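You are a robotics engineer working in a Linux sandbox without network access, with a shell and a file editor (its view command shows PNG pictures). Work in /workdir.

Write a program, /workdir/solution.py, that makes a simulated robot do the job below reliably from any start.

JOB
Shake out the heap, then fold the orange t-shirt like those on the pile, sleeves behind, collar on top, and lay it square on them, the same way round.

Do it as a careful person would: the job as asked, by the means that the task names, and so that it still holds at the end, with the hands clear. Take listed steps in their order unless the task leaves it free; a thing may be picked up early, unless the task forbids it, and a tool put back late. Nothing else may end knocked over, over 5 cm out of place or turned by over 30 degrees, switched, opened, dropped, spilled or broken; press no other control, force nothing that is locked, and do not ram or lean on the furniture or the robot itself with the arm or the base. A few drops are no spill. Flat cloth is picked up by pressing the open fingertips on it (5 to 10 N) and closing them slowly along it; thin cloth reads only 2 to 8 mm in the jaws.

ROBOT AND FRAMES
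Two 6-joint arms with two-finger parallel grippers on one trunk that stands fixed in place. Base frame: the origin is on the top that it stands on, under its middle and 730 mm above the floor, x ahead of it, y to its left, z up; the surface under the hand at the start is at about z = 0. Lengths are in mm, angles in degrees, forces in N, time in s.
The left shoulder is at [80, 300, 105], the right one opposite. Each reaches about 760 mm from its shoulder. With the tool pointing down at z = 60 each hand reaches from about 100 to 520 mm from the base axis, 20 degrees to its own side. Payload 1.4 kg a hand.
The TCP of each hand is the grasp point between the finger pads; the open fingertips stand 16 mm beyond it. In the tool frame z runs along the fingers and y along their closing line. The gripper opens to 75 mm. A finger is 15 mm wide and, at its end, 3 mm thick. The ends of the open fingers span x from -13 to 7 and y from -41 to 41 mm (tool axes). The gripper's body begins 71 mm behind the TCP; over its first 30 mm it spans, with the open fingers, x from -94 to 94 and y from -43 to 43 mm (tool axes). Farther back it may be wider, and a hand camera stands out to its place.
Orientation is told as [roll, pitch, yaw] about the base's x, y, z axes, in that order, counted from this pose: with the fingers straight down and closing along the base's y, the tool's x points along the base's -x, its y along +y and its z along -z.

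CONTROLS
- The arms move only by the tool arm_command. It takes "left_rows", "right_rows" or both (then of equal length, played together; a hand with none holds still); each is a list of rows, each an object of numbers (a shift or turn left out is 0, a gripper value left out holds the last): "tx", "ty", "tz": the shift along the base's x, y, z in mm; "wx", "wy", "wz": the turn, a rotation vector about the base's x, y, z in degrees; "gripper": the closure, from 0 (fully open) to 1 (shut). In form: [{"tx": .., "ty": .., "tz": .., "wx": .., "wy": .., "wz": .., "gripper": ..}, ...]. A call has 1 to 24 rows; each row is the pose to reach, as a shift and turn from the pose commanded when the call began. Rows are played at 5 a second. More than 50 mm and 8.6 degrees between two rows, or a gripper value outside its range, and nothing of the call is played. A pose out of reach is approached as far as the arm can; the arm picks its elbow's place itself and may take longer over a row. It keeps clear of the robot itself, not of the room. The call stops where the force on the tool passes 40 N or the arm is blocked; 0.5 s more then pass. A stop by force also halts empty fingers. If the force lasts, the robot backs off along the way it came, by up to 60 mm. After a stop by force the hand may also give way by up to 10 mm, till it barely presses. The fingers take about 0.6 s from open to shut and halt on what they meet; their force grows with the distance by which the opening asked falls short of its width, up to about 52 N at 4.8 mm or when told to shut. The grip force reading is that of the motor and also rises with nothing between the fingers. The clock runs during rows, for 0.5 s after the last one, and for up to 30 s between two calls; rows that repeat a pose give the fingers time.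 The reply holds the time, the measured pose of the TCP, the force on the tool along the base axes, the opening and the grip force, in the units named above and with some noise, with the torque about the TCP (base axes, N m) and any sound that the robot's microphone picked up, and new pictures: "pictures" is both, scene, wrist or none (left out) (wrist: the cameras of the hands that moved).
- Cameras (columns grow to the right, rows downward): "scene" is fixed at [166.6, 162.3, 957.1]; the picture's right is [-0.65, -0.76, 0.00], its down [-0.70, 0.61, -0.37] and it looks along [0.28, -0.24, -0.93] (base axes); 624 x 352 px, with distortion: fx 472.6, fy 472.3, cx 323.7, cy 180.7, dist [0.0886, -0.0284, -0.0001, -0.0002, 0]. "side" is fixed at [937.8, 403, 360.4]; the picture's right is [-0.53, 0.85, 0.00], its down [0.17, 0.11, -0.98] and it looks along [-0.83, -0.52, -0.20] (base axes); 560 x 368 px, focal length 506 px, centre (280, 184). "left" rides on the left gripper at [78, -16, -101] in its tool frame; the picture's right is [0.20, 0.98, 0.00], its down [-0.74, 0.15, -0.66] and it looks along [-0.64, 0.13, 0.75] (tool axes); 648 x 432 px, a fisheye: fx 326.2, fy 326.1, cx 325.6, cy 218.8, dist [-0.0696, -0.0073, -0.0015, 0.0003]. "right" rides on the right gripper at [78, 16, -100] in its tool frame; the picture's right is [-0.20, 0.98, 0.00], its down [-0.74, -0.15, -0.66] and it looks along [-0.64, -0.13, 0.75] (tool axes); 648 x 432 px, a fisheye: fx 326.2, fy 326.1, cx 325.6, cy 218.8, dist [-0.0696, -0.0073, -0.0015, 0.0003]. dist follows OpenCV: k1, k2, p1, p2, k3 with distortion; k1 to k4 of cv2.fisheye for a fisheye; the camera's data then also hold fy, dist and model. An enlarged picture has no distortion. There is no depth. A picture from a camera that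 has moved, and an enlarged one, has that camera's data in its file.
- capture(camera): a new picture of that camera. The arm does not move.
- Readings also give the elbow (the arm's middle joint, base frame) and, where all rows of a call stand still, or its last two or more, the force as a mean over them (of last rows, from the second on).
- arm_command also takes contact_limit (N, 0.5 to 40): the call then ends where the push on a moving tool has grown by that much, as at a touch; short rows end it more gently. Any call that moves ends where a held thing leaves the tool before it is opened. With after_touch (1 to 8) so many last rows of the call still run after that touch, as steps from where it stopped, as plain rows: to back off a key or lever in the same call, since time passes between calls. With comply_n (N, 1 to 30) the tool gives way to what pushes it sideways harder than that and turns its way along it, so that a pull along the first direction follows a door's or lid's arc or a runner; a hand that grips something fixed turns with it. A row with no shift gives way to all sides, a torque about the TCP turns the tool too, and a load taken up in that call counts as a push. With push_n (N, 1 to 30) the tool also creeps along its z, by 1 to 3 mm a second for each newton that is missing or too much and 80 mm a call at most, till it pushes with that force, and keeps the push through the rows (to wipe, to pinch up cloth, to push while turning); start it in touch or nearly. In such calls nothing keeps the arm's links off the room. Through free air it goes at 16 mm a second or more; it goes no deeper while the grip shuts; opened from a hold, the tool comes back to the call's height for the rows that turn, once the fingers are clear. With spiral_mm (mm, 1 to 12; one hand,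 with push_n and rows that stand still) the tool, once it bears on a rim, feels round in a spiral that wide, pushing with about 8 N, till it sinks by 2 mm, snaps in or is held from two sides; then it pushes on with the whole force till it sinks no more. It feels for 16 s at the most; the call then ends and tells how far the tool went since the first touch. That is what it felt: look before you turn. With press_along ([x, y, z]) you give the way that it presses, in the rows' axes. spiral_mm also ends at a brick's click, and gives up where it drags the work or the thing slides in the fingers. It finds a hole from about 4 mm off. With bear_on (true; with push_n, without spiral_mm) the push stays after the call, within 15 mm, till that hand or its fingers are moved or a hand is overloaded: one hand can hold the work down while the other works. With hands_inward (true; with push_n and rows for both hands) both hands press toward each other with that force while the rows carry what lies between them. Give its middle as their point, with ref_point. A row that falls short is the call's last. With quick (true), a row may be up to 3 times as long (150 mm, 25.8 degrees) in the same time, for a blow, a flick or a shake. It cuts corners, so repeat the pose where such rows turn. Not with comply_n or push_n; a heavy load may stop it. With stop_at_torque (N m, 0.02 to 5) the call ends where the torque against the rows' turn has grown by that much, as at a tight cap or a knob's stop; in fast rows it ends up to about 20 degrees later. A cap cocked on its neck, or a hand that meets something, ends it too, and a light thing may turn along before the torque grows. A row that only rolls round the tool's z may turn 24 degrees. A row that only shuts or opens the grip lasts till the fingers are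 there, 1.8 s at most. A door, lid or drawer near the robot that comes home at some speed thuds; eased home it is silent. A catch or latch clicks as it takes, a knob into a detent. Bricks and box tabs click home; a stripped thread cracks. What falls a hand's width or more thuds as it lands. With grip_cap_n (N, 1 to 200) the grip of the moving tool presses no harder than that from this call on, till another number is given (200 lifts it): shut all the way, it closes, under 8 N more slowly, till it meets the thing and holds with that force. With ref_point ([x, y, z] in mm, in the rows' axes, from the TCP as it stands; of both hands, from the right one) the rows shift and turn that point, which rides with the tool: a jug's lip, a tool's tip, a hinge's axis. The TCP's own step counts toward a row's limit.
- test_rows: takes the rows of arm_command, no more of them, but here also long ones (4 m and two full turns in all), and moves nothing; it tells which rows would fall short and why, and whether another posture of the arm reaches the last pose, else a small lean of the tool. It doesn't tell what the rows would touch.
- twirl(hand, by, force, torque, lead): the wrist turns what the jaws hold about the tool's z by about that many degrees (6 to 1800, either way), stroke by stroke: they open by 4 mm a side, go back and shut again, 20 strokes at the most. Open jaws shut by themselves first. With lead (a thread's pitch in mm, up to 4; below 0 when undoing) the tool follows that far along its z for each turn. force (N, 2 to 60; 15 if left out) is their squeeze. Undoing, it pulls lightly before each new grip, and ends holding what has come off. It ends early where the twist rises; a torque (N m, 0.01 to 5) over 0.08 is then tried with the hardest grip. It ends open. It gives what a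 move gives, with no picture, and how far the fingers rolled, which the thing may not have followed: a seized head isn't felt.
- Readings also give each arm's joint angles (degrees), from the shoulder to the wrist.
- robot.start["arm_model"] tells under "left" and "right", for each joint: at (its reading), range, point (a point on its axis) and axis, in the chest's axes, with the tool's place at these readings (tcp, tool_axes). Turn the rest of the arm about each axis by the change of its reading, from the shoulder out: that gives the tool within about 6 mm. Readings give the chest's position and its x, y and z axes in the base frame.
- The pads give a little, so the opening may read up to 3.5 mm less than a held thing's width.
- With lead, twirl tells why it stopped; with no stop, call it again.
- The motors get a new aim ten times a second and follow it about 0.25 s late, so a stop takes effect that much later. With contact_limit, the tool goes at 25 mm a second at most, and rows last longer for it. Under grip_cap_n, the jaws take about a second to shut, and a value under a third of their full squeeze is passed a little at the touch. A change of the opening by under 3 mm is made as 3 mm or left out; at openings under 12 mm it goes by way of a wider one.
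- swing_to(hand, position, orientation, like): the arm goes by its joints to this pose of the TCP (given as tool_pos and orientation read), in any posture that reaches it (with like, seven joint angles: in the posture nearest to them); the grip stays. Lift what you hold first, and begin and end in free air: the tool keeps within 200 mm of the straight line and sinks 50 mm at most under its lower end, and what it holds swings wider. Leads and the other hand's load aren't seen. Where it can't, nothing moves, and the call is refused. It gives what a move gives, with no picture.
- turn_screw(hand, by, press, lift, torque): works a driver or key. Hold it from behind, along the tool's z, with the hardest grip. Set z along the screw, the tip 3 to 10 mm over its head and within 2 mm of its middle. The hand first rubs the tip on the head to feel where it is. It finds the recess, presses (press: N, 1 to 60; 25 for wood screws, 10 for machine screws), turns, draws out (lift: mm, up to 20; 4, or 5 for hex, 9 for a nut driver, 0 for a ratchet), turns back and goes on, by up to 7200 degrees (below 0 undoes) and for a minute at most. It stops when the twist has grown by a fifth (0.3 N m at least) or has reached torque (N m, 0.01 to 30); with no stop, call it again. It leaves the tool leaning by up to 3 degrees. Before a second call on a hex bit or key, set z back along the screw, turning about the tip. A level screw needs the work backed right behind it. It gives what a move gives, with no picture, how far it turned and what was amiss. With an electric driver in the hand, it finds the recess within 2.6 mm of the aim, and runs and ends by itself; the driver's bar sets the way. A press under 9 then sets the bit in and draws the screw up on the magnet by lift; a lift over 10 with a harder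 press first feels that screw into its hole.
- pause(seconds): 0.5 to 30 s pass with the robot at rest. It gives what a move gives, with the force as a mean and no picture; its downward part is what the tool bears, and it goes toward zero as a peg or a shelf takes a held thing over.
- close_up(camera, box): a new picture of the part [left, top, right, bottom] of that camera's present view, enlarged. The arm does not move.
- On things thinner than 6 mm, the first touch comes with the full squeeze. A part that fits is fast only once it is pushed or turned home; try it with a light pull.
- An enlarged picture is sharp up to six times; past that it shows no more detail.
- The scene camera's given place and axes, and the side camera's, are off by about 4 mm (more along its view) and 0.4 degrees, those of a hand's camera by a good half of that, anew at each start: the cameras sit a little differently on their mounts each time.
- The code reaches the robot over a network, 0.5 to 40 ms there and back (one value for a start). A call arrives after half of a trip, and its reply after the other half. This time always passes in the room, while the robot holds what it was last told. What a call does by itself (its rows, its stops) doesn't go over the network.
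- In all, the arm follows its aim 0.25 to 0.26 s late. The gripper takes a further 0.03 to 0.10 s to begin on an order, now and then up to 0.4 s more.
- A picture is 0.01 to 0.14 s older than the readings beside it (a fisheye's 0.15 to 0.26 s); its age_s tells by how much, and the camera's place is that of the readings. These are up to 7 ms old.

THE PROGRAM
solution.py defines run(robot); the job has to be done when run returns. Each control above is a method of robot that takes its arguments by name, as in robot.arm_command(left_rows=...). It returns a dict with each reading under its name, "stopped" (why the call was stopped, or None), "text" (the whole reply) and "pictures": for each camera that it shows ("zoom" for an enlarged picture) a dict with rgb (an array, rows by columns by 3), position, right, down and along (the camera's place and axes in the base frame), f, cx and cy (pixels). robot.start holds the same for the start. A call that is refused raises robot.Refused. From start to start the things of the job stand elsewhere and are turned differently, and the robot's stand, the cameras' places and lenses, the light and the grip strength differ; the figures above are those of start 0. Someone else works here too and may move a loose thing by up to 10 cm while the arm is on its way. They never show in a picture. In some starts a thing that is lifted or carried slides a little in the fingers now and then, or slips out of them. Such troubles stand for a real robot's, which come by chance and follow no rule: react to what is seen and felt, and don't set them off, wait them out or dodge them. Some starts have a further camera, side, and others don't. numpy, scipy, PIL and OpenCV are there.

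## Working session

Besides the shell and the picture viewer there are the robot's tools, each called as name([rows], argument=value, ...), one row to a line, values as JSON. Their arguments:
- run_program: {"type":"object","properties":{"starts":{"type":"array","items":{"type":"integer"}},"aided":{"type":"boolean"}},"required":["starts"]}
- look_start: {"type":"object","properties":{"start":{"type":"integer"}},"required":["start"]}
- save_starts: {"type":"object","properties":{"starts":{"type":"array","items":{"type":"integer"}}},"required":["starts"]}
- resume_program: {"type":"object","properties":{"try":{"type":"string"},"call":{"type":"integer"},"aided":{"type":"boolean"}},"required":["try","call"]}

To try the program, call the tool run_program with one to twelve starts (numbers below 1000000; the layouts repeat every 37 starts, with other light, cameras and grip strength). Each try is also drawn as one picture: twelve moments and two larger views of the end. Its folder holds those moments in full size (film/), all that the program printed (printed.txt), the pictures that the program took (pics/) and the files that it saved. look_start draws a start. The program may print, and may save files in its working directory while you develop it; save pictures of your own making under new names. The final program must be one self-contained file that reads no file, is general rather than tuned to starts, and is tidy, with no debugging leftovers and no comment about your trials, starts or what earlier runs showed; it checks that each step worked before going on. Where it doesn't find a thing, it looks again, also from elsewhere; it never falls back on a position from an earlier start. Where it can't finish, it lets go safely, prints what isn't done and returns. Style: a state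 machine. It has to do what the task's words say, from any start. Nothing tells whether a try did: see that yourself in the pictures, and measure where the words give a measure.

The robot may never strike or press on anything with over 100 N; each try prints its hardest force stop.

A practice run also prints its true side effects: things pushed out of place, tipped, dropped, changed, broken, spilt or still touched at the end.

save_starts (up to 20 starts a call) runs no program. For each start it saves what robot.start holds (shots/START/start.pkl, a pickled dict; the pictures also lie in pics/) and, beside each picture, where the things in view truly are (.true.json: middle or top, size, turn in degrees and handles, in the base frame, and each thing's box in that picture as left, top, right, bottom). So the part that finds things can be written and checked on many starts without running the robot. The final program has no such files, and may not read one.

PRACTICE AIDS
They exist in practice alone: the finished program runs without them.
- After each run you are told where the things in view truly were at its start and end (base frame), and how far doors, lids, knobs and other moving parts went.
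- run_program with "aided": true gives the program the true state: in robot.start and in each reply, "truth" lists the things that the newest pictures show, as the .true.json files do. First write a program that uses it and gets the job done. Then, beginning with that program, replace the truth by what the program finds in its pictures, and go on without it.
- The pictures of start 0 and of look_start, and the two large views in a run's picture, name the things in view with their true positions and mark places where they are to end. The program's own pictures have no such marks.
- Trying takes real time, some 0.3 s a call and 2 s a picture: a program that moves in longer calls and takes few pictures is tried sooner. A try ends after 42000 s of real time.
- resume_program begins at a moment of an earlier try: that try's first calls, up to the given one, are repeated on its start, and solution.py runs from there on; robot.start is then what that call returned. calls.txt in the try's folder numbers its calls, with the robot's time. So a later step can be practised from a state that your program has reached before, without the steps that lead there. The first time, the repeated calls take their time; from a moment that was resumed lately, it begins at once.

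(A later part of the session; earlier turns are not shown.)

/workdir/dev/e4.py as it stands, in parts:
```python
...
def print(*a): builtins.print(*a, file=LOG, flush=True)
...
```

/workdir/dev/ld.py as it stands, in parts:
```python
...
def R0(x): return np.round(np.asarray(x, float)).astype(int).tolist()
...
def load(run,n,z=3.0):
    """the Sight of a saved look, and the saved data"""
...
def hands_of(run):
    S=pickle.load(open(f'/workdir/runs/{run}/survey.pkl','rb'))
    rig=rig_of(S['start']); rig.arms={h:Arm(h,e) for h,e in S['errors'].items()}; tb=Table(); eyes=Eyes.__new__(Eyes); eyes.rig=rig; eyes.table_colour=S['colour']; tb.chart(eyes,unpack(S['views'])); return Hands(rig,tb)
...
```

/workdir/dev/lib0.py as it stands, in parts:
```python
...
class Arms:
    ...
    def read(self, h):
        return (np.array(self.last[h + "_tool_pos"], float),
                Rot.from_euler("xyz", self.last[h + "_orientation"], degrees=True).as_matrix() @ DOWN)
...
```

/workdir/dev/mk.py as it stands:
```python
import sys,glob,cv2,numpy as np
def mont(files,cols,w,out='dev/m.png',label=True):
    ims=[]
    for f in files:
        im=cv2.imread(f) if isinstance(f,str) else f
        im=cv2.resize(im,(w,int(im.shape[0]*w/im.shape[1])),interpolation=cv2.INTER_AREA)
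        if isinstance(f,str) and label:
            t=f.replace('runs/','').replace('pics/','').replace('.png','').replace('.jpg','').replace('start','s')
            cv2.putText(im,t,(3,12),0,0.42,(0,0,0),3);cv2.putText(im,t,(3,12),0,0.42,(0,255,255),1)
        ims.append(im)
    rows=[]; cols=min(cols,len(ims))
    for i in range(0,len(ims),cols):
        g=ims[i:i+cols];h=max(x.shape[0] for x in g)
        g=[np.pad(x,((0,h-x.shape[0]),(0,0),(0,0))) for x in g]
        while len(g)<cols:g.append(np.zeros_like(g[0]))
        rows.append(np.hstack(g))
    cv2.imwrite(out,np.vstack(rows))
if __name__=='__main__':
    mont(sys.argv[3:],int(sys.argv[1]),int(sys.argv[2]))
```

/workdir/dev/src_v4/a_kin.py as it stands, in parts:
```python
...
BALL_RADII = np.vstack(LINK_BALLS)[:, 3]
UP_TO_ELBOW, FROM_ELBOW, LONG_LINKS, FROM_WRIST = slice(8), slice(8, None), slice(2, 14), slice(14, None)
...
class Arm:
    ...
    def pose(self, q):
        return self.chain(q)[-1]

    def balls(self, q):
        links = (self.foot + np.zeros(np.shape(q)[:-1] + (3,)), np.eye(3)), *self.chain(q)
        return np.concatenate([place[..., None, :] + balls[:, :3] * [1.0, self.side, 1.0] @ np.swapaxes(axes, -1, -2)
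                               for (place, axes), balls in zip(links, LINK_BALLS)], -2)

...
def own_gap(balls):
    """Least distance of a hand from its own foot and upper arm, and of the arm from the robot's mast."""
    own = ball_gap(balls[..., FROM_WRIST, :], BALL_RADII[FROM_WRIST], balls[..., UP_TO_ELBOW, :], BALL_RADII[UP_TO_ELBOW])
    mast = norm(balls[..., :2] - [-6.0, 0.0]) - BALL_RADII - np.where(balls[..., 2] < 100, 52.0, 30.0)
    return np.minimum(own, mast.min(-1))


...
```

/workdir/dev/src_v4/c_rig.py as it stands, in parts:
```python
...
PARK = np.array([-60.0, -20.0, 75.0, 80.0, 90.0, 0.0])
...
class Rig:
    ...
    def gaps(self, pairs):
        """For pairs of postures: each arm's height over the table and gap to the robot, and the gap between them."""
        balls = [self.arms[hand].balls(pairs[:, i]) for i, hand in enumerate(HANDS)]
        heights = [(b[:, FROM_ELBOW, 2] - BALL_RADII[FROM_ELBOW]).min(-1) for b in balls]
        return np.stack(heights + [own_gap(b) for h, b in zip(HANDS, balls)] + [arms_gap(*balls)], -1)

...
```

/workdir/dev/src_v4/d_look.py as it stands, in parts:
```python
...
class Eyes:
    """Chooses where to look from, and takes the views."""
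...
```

View /workdir/dev/m.png

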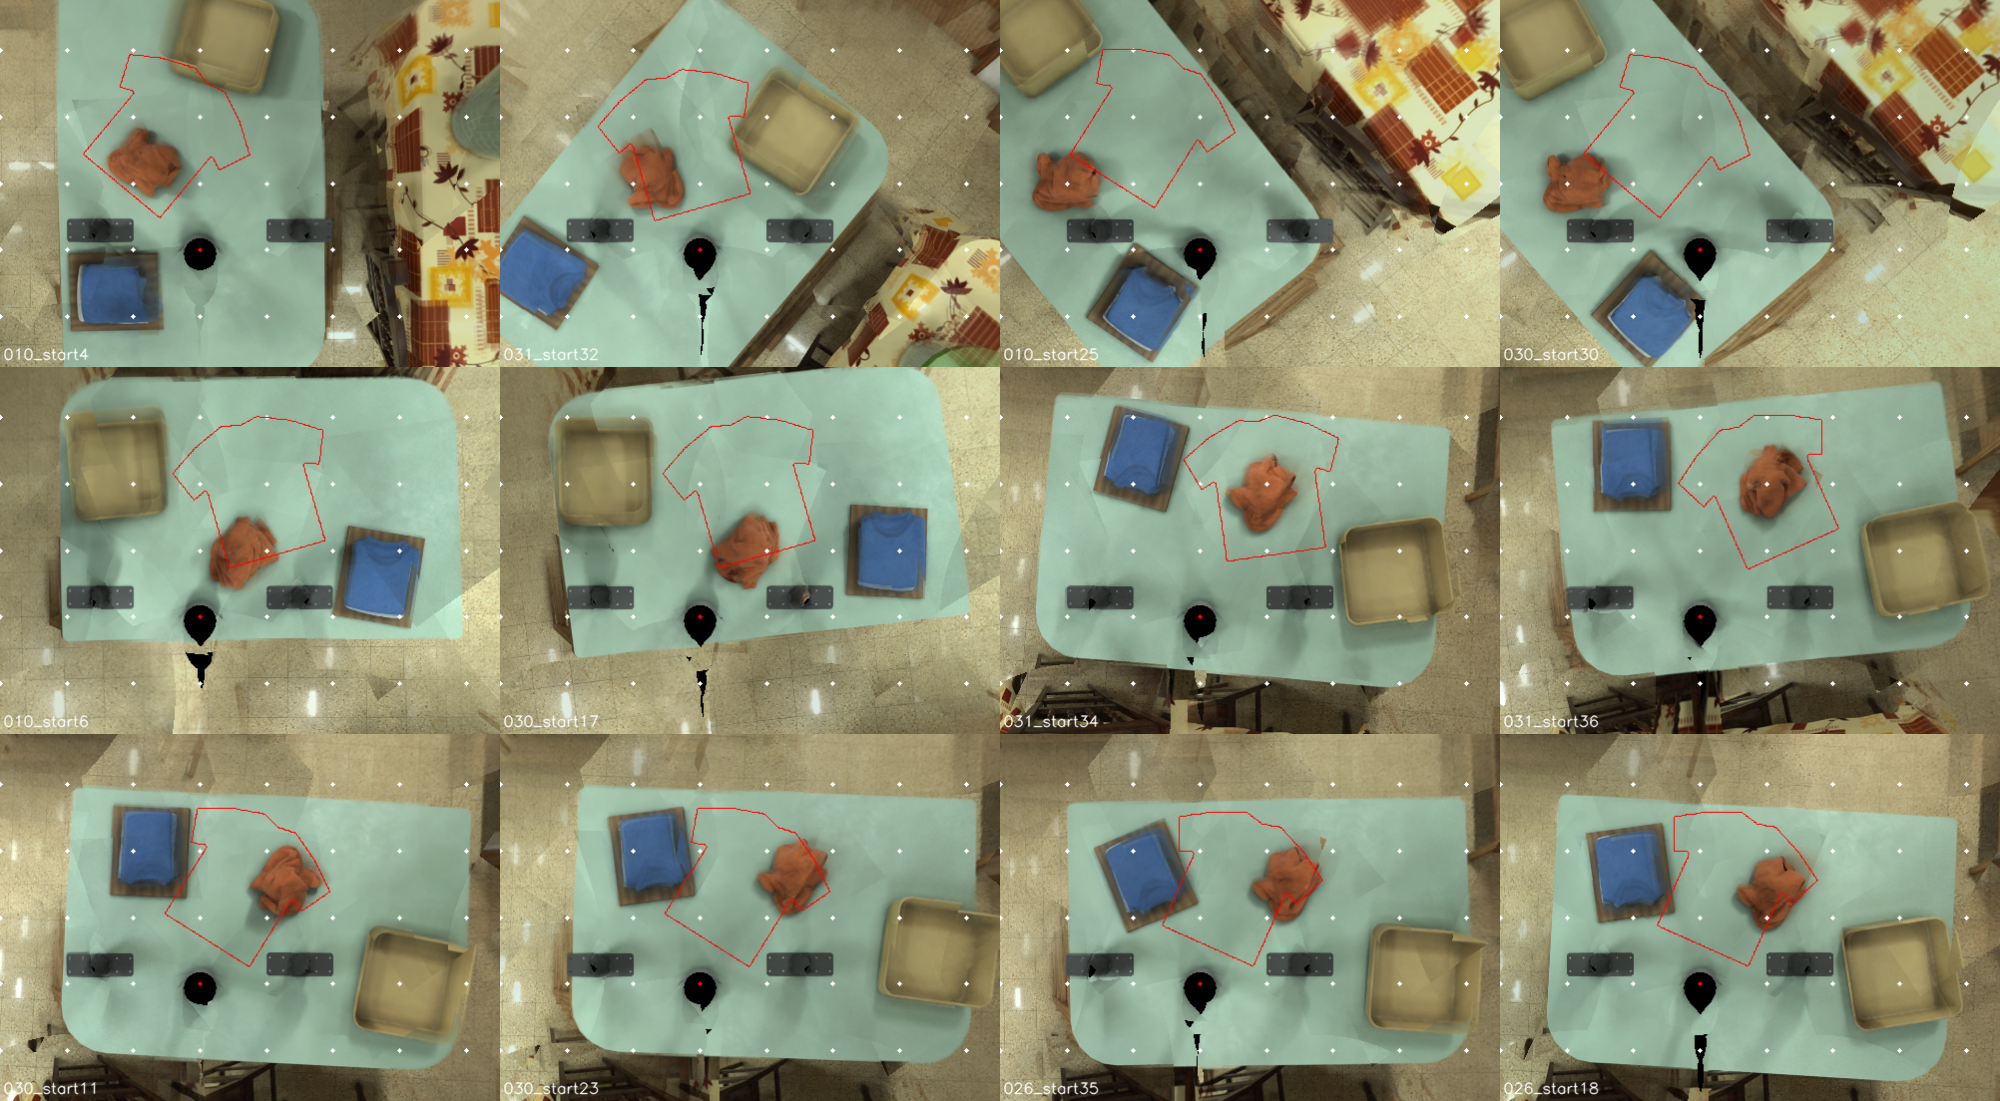

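```bash
cd /workdir && cat dev/fake.py; tail -5 runs/031_start41/log.txt; cat > dev/t12.py <<'EOF'
exec(open('/workdir/dev/ld.py').read())
H=hands_of('031_start41'); rig=H.rig; eyes=Eyes(rig); print(len(eyes.postures), np.histogram(eyes.postures[:,0],np.arange(-130,171,20))[0])
a=rig.arms['left']
for j1 in (60,80,90,100,110,120,140):
    q=PARK.copy(); q[0]=j1; print(j1, own_gap(a.balls(q)), a.pose(q)[0], rig.gaps(np.array([[q,PARK]])))
Q=rig.random.uniform([0,-58,35,-80,20,-110],[0,20,145,84,160,110],(20000,6)); 
G=np.min([own_gap(a.balls(Q+[j,0,0,0,0,0])) for j in range(70,135,8)],0); h=(a.balls(Q)[:,FROM_ELBOW,2]-BALL_RADII[FROM_ELBOW]).min(1)
for i in np.argsort(-np.minimum(G,h-100)+np.abs(Q-PARK)[:,1:].sum(1)/5)[:8]: print(R0(Q[i]),int(G[i]),int(h[i]))
for q in ([0,-35,65,80,90,0],[0,-40,70,80,90,0],[0,-40,60,80,90,0],[0,-30,50,80,90,0],[0,-40,80,80,90,0]):
    q=np.array(q,float); print(q,min(own_gap(a.balls(q+[j,0,0,0,0,0])) for j in range(70,135,8)),a.pose(q)[0])
EOF
python3 dev/t12.py
```

```text
"""kinematic stand-in for the robot (no cloth), to catch errors before a real run"""
import pickle, numpy as np
from scipy.spatial.transform import Rotation
class Fake:
    class Refused(Exception): pass
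    def __init__(s, S, start=0):
        s.S=S; s.start=pickle.load(open(f'/workdir/shots/{start}/start.pkl','rb')); s.r=dict(s.start); s.cmd={h:S['read_pose'](s.start,h) for h in S['HANDS']}
        import json,glob
        s.start['truth']=json.load(open(glob.glob(f'/workdir/shots/{start}/pics/*scene.true.json')[0]))['things']
        for f in glob.glob(f'/workdir/runs/010_start{start}/survey.pkl'): s.start['truth']=list(pickle.load(open(f,'rb'))['truth'].values())
    def arm_command(s, quick=False, pictures=None, **kw):
        S=s.S; r=dict(s.r); r['stopped']=None; r['text']=''
        for h in S['HANDS']:
            rows=kw.get(h+'_rows')
            if not rows: continue
            p0,a0=s.cmd[h]; pl,al=p0,a0
            for w in rows:
                p=p0+[w['tx'],w['ty'],w['tz']]; a=Rotation.from_rotvec([w['wx'],w['wy'],w['wz']],degrees=True).as_matrix()@a0
                assert np.linalg.norm(p-pl)<150 and np.degrees(Rotation.from_matrix(a@al.T).magnitude())<25.8 and 0<=w['gripper']<=1
                q=S['NOMINAL'][h].joints(p,a); assert not np.isnan(q).any(),(h,p); pl,al=p,a
            s.cmd[h]=p,a; r[h+'_tool_pos']=p.tolist(); r[h+'_orientation']=Rotation.from_matrix(a@S['FINGERS_DOWN']).as_euler('xyz',degrees=True).tolist()
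            r[h+'_joint angles']=np.insert(q,2,0).tolist(); r[h+'_width']=max(5,75*(1-w['gripper'])); n=len(rows)
        r['time_s']=s.r['time_s']+0.5+0.2*n; s.r=r; return r
    def capture(s,camera): return s.r
    def test_rows(s,**kw): return {'text':''}
import cv2
class Painter(Fake):
    """renders a flat picture of the table for the hand cameras"""
    def __init__(s,S,start,polys):
        super().__init__(S,start); s.g=S['Grid']([[-700,-1000],[1000,1000]],0,2.); s.polys=polys; s.cams={h:S['Camera'](s.start,h) for h in S['HANDS']}
        s.rays={h:c.rays(np.moveaxis(np.indices((432,648))[::-1],0,-1).astype(float)) for h,c in s.cams.items()}
    def capture(s,camera):
        S=s.S; im=np.zeros(s.g.shape+(3,),'u1'); im[:]=(180,160,120)
        for p,c in s.polys+[([[24,y-100],[96,y-100],[96,y+100],[24,y+100]],(50,50,55)) for y in(300,-300)]: im[s.g.fill(np.array(p,float))]=c
        o,a=s.cams[camera].place(S['Arm'](camera,getattr(s,'errors',{}).get(camera,np.zeros(15))),S['read_joints'](s.r,camera)); w=s.rays[camera]@a.T; P=o+w*(o[2]/np.maximum(-w[...,2:],1e-3))
        rgb=cv2.remap(im,s.g.cells(P).astype('f4'),None,1)
        b=[t for t in s.start['truth'] if 'blue' in t['name']][0]; F=S['Frame'](np.array(b['centre'][:2]),b['yaw']-90)
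        rgb[s.g.sample(s.g.fill(F.place(S['FOLDED'].points[:60])),o+w*((o[2]-39)/np.maximum(-w[...,2:],1e-3)))]=(60,90,140)
        return dict(s.r,pictures={camera:dict(rgb=rgb)})
    ~~~~~~~~~~~^^^^^^^^^^^^^^^^^^^^^^^^^^^^^^^^^^^^^^^^^^^^^^^^^^^^^^^^^
  File "solution.py", line 469, in travel
    raise Setback("the arms find no free way")
<run_path>.Setback: the arms find no free way

1064 [111 106  85  95 109 112 107 121  96  45  19   5   8  22  23]
60 96.15691205916988 [186.9  99.3 332.6] [[303.7 300.7  96.2  90.5 233.5]]
80 44.09912958184145 [112.3  70.7 332.6] [[303.7 300.7  44.1  90.5 185.2]]
90 9.931483317351464 [ 72.4  66.5 332.6] [[303.7 300.7   9.9  90.5 182. ]]
100 9.207665781193334 [ 32.4  69.3 332.6] [[303.7 300.7   9.2  90.5 183.2]]
110 5.7849709197927695 [ -6.5  79.  332.6] [[303.7 300.7   5.8  90.5 182.8]]
120 12.965052662426764 [-43.1  95.3 332.6] [[303.7 300.7  13.   90.5 197.9]]
140 93.62152078097287 [-105.2  145.6  332.6] [[303.7 300.7  93.6  90.5 262.2]]
[0, -39, 39, 65, 91, -2] 147 248
[0, -40, 53, 63, 86, -13] 147 257
[0, -42, 58, 54, 96, -17] 147 250
[0, -38, 53, 82, 92, -47] 147 261
[0, -37, 37, 63, 110, -1] 147 252
[0, -30, 43, 34, 87, 5] 147 282
[0, -44, 62, 66, 63, -5] 147 244
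[0, -31, 40, 45, 108, -4] 147 278
[  0. -35.  65.  80.  90.   0.] 105.38296839172213 [215.3 300.5 430.3]
[  0. -40.  70.  80.  90.   0.] 100.72952946701403 [196.9 300.5 416.3]
[  0. -40.  60.  80.  90.   0.] 109.98343059657341 [172.8 300.6 463.3]
[  0. -30.  50.  80.  90.   0.] 112.57255673971076 [211.  300.5 489.6]
[  0. -40.  80.  80.  90.   0.] 91.38793061603201 [212.3 300.5 365.9]
```

```bash
cd /workdir && grep -h "^LOOK" runs/026_start{0,2,10,22,8}/log.txt | grep -E "fold_sides|spread_by_hem" | sed -E 's/own_corners.*top_z//' | cut -c1-120 | head -40; grep -h -E "OVERHANG|PACKET|NOTE" runs/02[5789]_start31/log.txt | cut -c1-220
```

```text
LOOK 5 5 #164 spread_by_hem  call 164 area 110920 {'': 42, 'lies_open': 0.75}
LOOK 6 6 #177 fold_sides  call 177 area 133784 {'': 27, 'lies_open': 0.92}
LOOK 7 7 #187 fold_sides  call 187 area 115588 {'': 28, 'lies_open': 0.83}
LOOK 8 8 #197 fold_sides  call 197 area 102936 {'': 28, 'lies_open': 0.73}
LOOK 9 9 #207 fold_sides  call 207 area 86828 {'': 28, 'lies_open': 0.62}
LOOK 3 3 #138 spread_by_hem  call 138 area 101212 {'': 27, 'lies_open': 0.7}
LOOK 4 4 #152 spread_by_hem  call 152 area 111652 {'': 33, 'lies_open': 0.75}
LOOK 5 5 #165 fold_sides  call 165 area 124528 {'': 32, 'lies_open': 0.84}
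LOOK 6 6 #176 fold_sides  call 176 area 104424 {'': 30, 'lies_open': 0.73}
LOOK 7 7 #187 fold_sides  call 187 area 93020 {'': 42, 'lies_open': 0.65}
LOOK 8 8 #197 fold_sides  call 197 area 74648 {'': 42, 'lies_open': 0.53}
LOOK 4 4 #156 spread_by_hem  call 156 area 100260 {'': 26, 'lies_open': 0.7}
LOOK 5 5 #170 spread_by_hem  call 170 area 116536 {'': 29, 'lies_open': 0.81}
LOOK 6 6 #184 fold_sides  call 184 area 124436 {'': 29, 'lies_open': 0.85}
LOOK 7 7 #195 fold_sides  call 195 area 105580 {'': 34, 'lies_open': 0.74}
LOOK 8 8 #206 fold_sides  call 206 area 94252 {'': 34, 'lies_open': 0.66}
LOOK 9 9 #216 fold_sides  call 216 area 77924 {'': 37, 'lies_open': 0.55}
LOOK 3 3 #131 spread_by_hem  call 131 area 97620 {'': 29, 'lies_open': 0.67}
LOOK 4 4 #145 spread_by_hem  call 145 area 114492 {'': 34, 'lies_open': 0.78}
LOOK 6 6 #171 spread_by_hem  call 171 area 97460 {'': 36, 'lies_open': 0.67}
LOOK 7 7 #184 spread_by_hem  call 184 area 121300 {'': 31, 'lies_open': 0.83}
LOOK 9 9 #210 spread_by_hem  call 210 area 94836 {'': 31, 'lies_open': 0.65}
LOOK 6 6 #186 spread_by_hem  call 186 area 100244 {'': 24, 'lies_open': 0.7}
LOOK 7 7 #201 spread_by_hem  call 201 area 127932 {'': 46, 'lies_open': 0.88}
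LOOK 8 8 #214 spread_by_hem  call 214 area 73304 {'': 45, 'lies_open': 0.5}
LOOK 9 9 #229 fold_sides  call 229 area 134988 {'': 24, 'lies_open': 0.93}
PACKET Frame(origin=array([ 323.6, -131.3]), bearing=18.083817276718282) 225.05145025495636 191.62157624209823 call 67
OVERHANG far,left,near,right [-14, 4, 11, 63] corners [[-76, -69], [-65, 29], [-31, -25], [-48, -126]] neck [-115, -53]
PACKET [327, -135] 24.1 [220, 184] fill 0.93
OVERHANG far,left,near,right [-14, 30, 66, -9] med [-31, 11, 21, -21] collar -32 7.5 False ([[-84, -55, 67], [-93, 68, 54], [-180, 19, 45], [-42, 25, 66]], [-102, 44], 103.0)
NOTE corners [[6, 102], [79, -60], [-64, -85], [-128, 76]] lack [99, 35, 25, 12]
OVERHANG far,left,near,right [18, 31, -22, 0] med [13, 14, -39, -34] collar 42 4.4 False ([[-63, -24, 67], [17, 98, 46], [-76, 125, 38], [21, 36, 68]], [-61, 68], 102.0)
NOTE corners [[114, 93], [113, -69], [-57, -59], [-81, 121]] lack [0, 14, 43, 8]
OVERHANG far,left,near,right [-2, 45, 19, 35] med [-14, 20, 5, 16] collar 62 4.8 False ([[-109, -58, 56], [16, 99, 47], [-67, 140, 18], [-15, 6, 70]], [-74, 68], 91.0)
NOTE corners [[98, 96], [78, -106], [-90, -91], [-77, 135]] lack [7, 27, 0, 12]
OVERHANG far,left,near,right [1, 45, 5, 23] med [-5, 20, 0, 11] collar 54 3.6 False ([[-94, -72, 58], [16, 99, 46], [-67, 140, 18], [-11, 6, 70]], [-75, 66], 90.0)
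NOTE corners [[100, 98], [108, -81], [-70, -105], [-77, 135]] lack [5, 2, 19, 12]
OVERHANG far,left,near,right [1, 41, 13, 31] med [-10, 16, 1, 14] collar 60 4.2 False ([[-104, -65, 56], [16, 99, 46], [-67, 140, 18], [-12, 7, 70]], [-76, 64], 90.0)
NOTE corners [[106, 85], [84, -90], [-86, -99], [-79, 133]] lack [0, 21, 3, 10]
OVERHANG far,left,near,right [5, 43, -1, 31] med [-1, 20, -6, 16] collar 58 3.8 False ([[-92, -73, 58], [16, 99, 46], [-68, 139, 22], [-5, 3, 69]], [-75, 59], 89.0)
PACKET [326, -135] 23.9 [222, 183] fill 0.92
PACKET [473, -62] 188.7 [224, 191] fill 0.93
NOTE flipped at call 20
OVERHANG far,left,near,right [-12, -6, 25, -1] med [-18, -20, 16, -10] collar -5 5.9 False ([[-60, -34, 64], [-50, 6, 78], [-87, 36, 67], [-6, 11, 96]], [-124, 7], 106.0)
OVERHANG far,left,near,right [-12, -4, 23, 0] med [-17, -18, 14, -4] collar -6 5.3 False ([[-59, -39, 65], [-48, 11, 75], [-89, 38, 67], [-4, 15, 76]], [-119, 7], 97.0)
OVERHANG far,left,near,right [-12, 16, 24, 0] med [-19, -10, 16, -16] collar 4 5.6 False ([[-61, -31, 54], [-47, 28, 66], [-89, 62, 66], [-5, 21, 78]], [-126, 31], 96.0)
PACKET [327, -135] 24.3 [221, 184] fill 0.92
PACKET [483, -62] 182.2 [246, 190] fill 0.90
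OVERHANG far,left,near,right [-12, -8, 28, -1] med [-27, -24, 17, -11] collar -10 6.9 False ([[-47, -58, 64], [-79, 9, 75], [-125, 43, 52], [3, 17, 93]], [-115, -9], 109.0)
NOTE corners [[73, 50], [79, -60], [-100, -80], [-124, 76]] lack [46, 35, 8, 12]
OVERHANG far,left,near,right [17, 23, -13, -39] med [8, 18, -26, -44] collar -2 4.5 False ([[-18, -24, 65], [-43, 44, 76], [-95, 70, 57], [37, 53, 89]], [-82, 28], 104.0)
NOTE corners [[82, 106], [113, -35], [-71, -41], [-92, 112]] lack [23, 48, 50, 0]
OVERHANG far,left,near,right [17, 21, 11, -6] med [5, 8, -4, -13] collar -25 4.4 False ([[-27, -40, 52], [-45, 35, 70], [-98, 58, 58], [18, 31, 91]], [-104, -15], 107.0)
NOTE corners [[72, 108], [113, -37], [-82, -79], [-96, 110]] lack [33, 46, 12, 0]
OVERHANG far,left,near,right [16, 19, 5, 11] med [6, -8, -7, 7] collar -14 4.3 False ([[-27, -42, 51], [-37, 27, 73], [-87, 60, 59], [23, 8, 88]], [-103, -15], 102.0)
NOTE corners [[101, 66], [110, -83], [-88, -83], [-82, 113]] lack [18, 0, 6, 7]
OVERHANG far,left,near,right [24, 17, 3, 0] med [15, 4, -10, -3] collar -14 4.9 False ([[-29, -40, 51], [-33, 35, 73], [-86, 61, 57], [28, 20, 86]], [-100, -10], 97.0)
```

```bash
cd /workdir && python3 dev/mk.py 7 280 runs/027_start31/v*.jpg runs/028_start31/v*.jpg runs/029_start31/v*.jpg runs/029_start31/p*z.jpg
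```

```text
(no output)
```

View /workdir/dev/m.png

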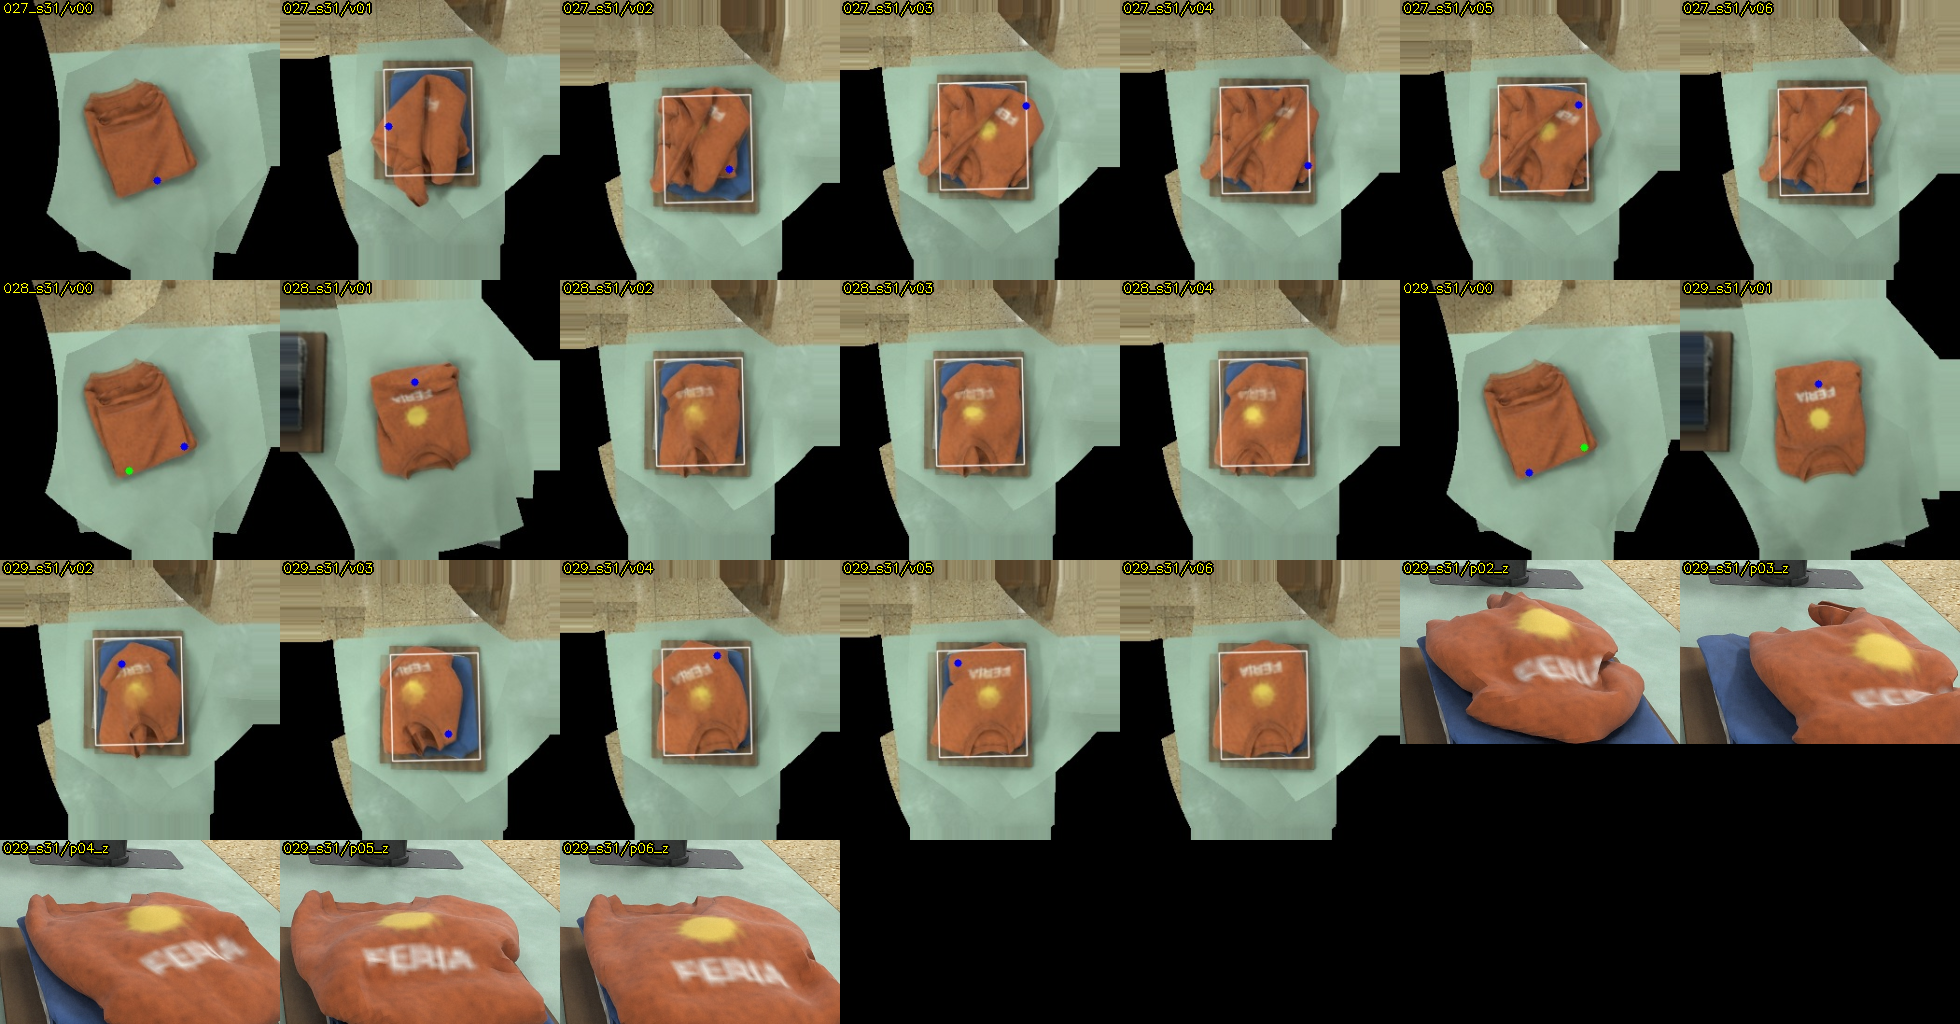

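```bash
cd /workdir && cat > dev/t13.py <<'EOF'
exec(open('/workdir/dev/ld.py').read())
for run,n in (('026_start2',11),('026_start9',9),('028_start31',2),('028_start31',4),('029_start31',2),('029_start31',6),('029_start31',1),('029_start31',0)):
    D=pickle.load(open(f'runs/{run}/look{n:02d}.pkl','rb')); t=D['truth']['orange t-shirt']; o=D['outline']
    print(run,n,o.min(0),o.max(0),'|',np.array(t['centre'][:2])-np.array(t['size'][:2])/2,np.array(t['centre'][:2])+np.array(t['size'][:2])/2,t.get('yaw'),t['size'])
print(t); print(D['truth']['folded blue t-shirt']);print(D['truth']['folded white t-shirt'])
EOF
python3 dev/t13.py
```

```text
Traceback (most recent call last):
  File "/workdir/dev/t13.py", line 4, in <module>
    print(run,n,o.min(0),o.max(0),'|',np.array(t['centre'][:2])-np.array(t['size'][:2])/2,np.array(t['centre'][:2])+np.array(t['size'][:2])/2,t.get('yaw'),t['size'])
                                                                         ~^^^^^^^^
KeyError: 'size'
```

```bash
cd /workdir && cat > dev/t13.py <<'EOF'
exec(open('/workdir/dev/ld.py').read())
for run,n in (('026_start2',11),('026_start9',9),('028_start31',2),('028_start31',4),('029_start31',2),('029_start31',6),('029_start31',1),('029_start31',0)):
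    D=pickle.load(open(f'runs/{run}/look{n:02d}.pkl','rb')); t=D['truth']['orange t-shirt']; o=D['outline']
    print(run,n,o.min(0),o.max(0),(o.min(0)+o.max(0))/2,'|',t['centre'])
print(t); print(D['truth']['folded blue t-shirt']);print(D['truth']['folded white t-shirt'])
EOF
python3 dev/t13.py
```

```text
026_start2 11 [293.  69.] [557. 291.] [425. 180.] | [433.0, 183.0, 67.0]
026_start9 9 [249.8 199.5] [465.8 359.5] [357.8 279.5] | [370.0, 282.0, 70.0]
028_start31 2 [291.1 156.6] [533.1 334.6] [412.1 245.6] | [430.0, 245.0, 62.0]
028_start31 4 [293.1 156.6] [533.1 356.6] [413.1 256.6] | [428.0, 252.0, 65.0]
029_start31 2 [289.1 156.6] [533.1 332.6] [411.1 244.6] | [423.0, 247.0, 70.0]
029_start31 6 [313.1 154.6] [569.1 358.6] [441.1 256.6] | [456.0, 255.0, 66.0]
029_start31 1 [ 230.2 -163.6] [484.2  28.4] [357.2 -67.6] | [380.0, -61.0, 15.0]
029_start31 0 [ 299.1 -216.1] [545.1  23.9] [422.1 -96.1] | [414.0, -93.0, 15.0]
{'name': 'orange t-shirt', 'centre': [414.0, -93.0, 15.0], 'corners': [[299.0, -50.0, 15.0], [367.0, -215.0, 14.0], [549.0, -124.0, 4.0], [495.0, 23.0, 13.0]], 'top_z': 44.0, 'own_corners': [[505.0, -98.0, 16.0], [493.0, -49.0, 11.0], [439.0, -61.0, 4.0], [397.0, -73.0, 15.0]], 'lies_open': 0.28, 'neck': [531.0, -45.0, 2.0]}
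{'name': 'folded blue t-shirt', 'centre': [430.0, 248.0, 39.0], 'size': [189.0, 229.0, 21.0], 'yaw': 91.0, 'tilt': 0, 'foot_top_z': [29.0, 50.0]}
{'name': 'folded white t-shirt', 'centre': [431.0, 258.0, 18.0], 'size': [189.0, 229.0, 21.0], 'yaw': 88.0, 'tilt': 0, 'foot_top_z': [6.0, 30.0]}
```

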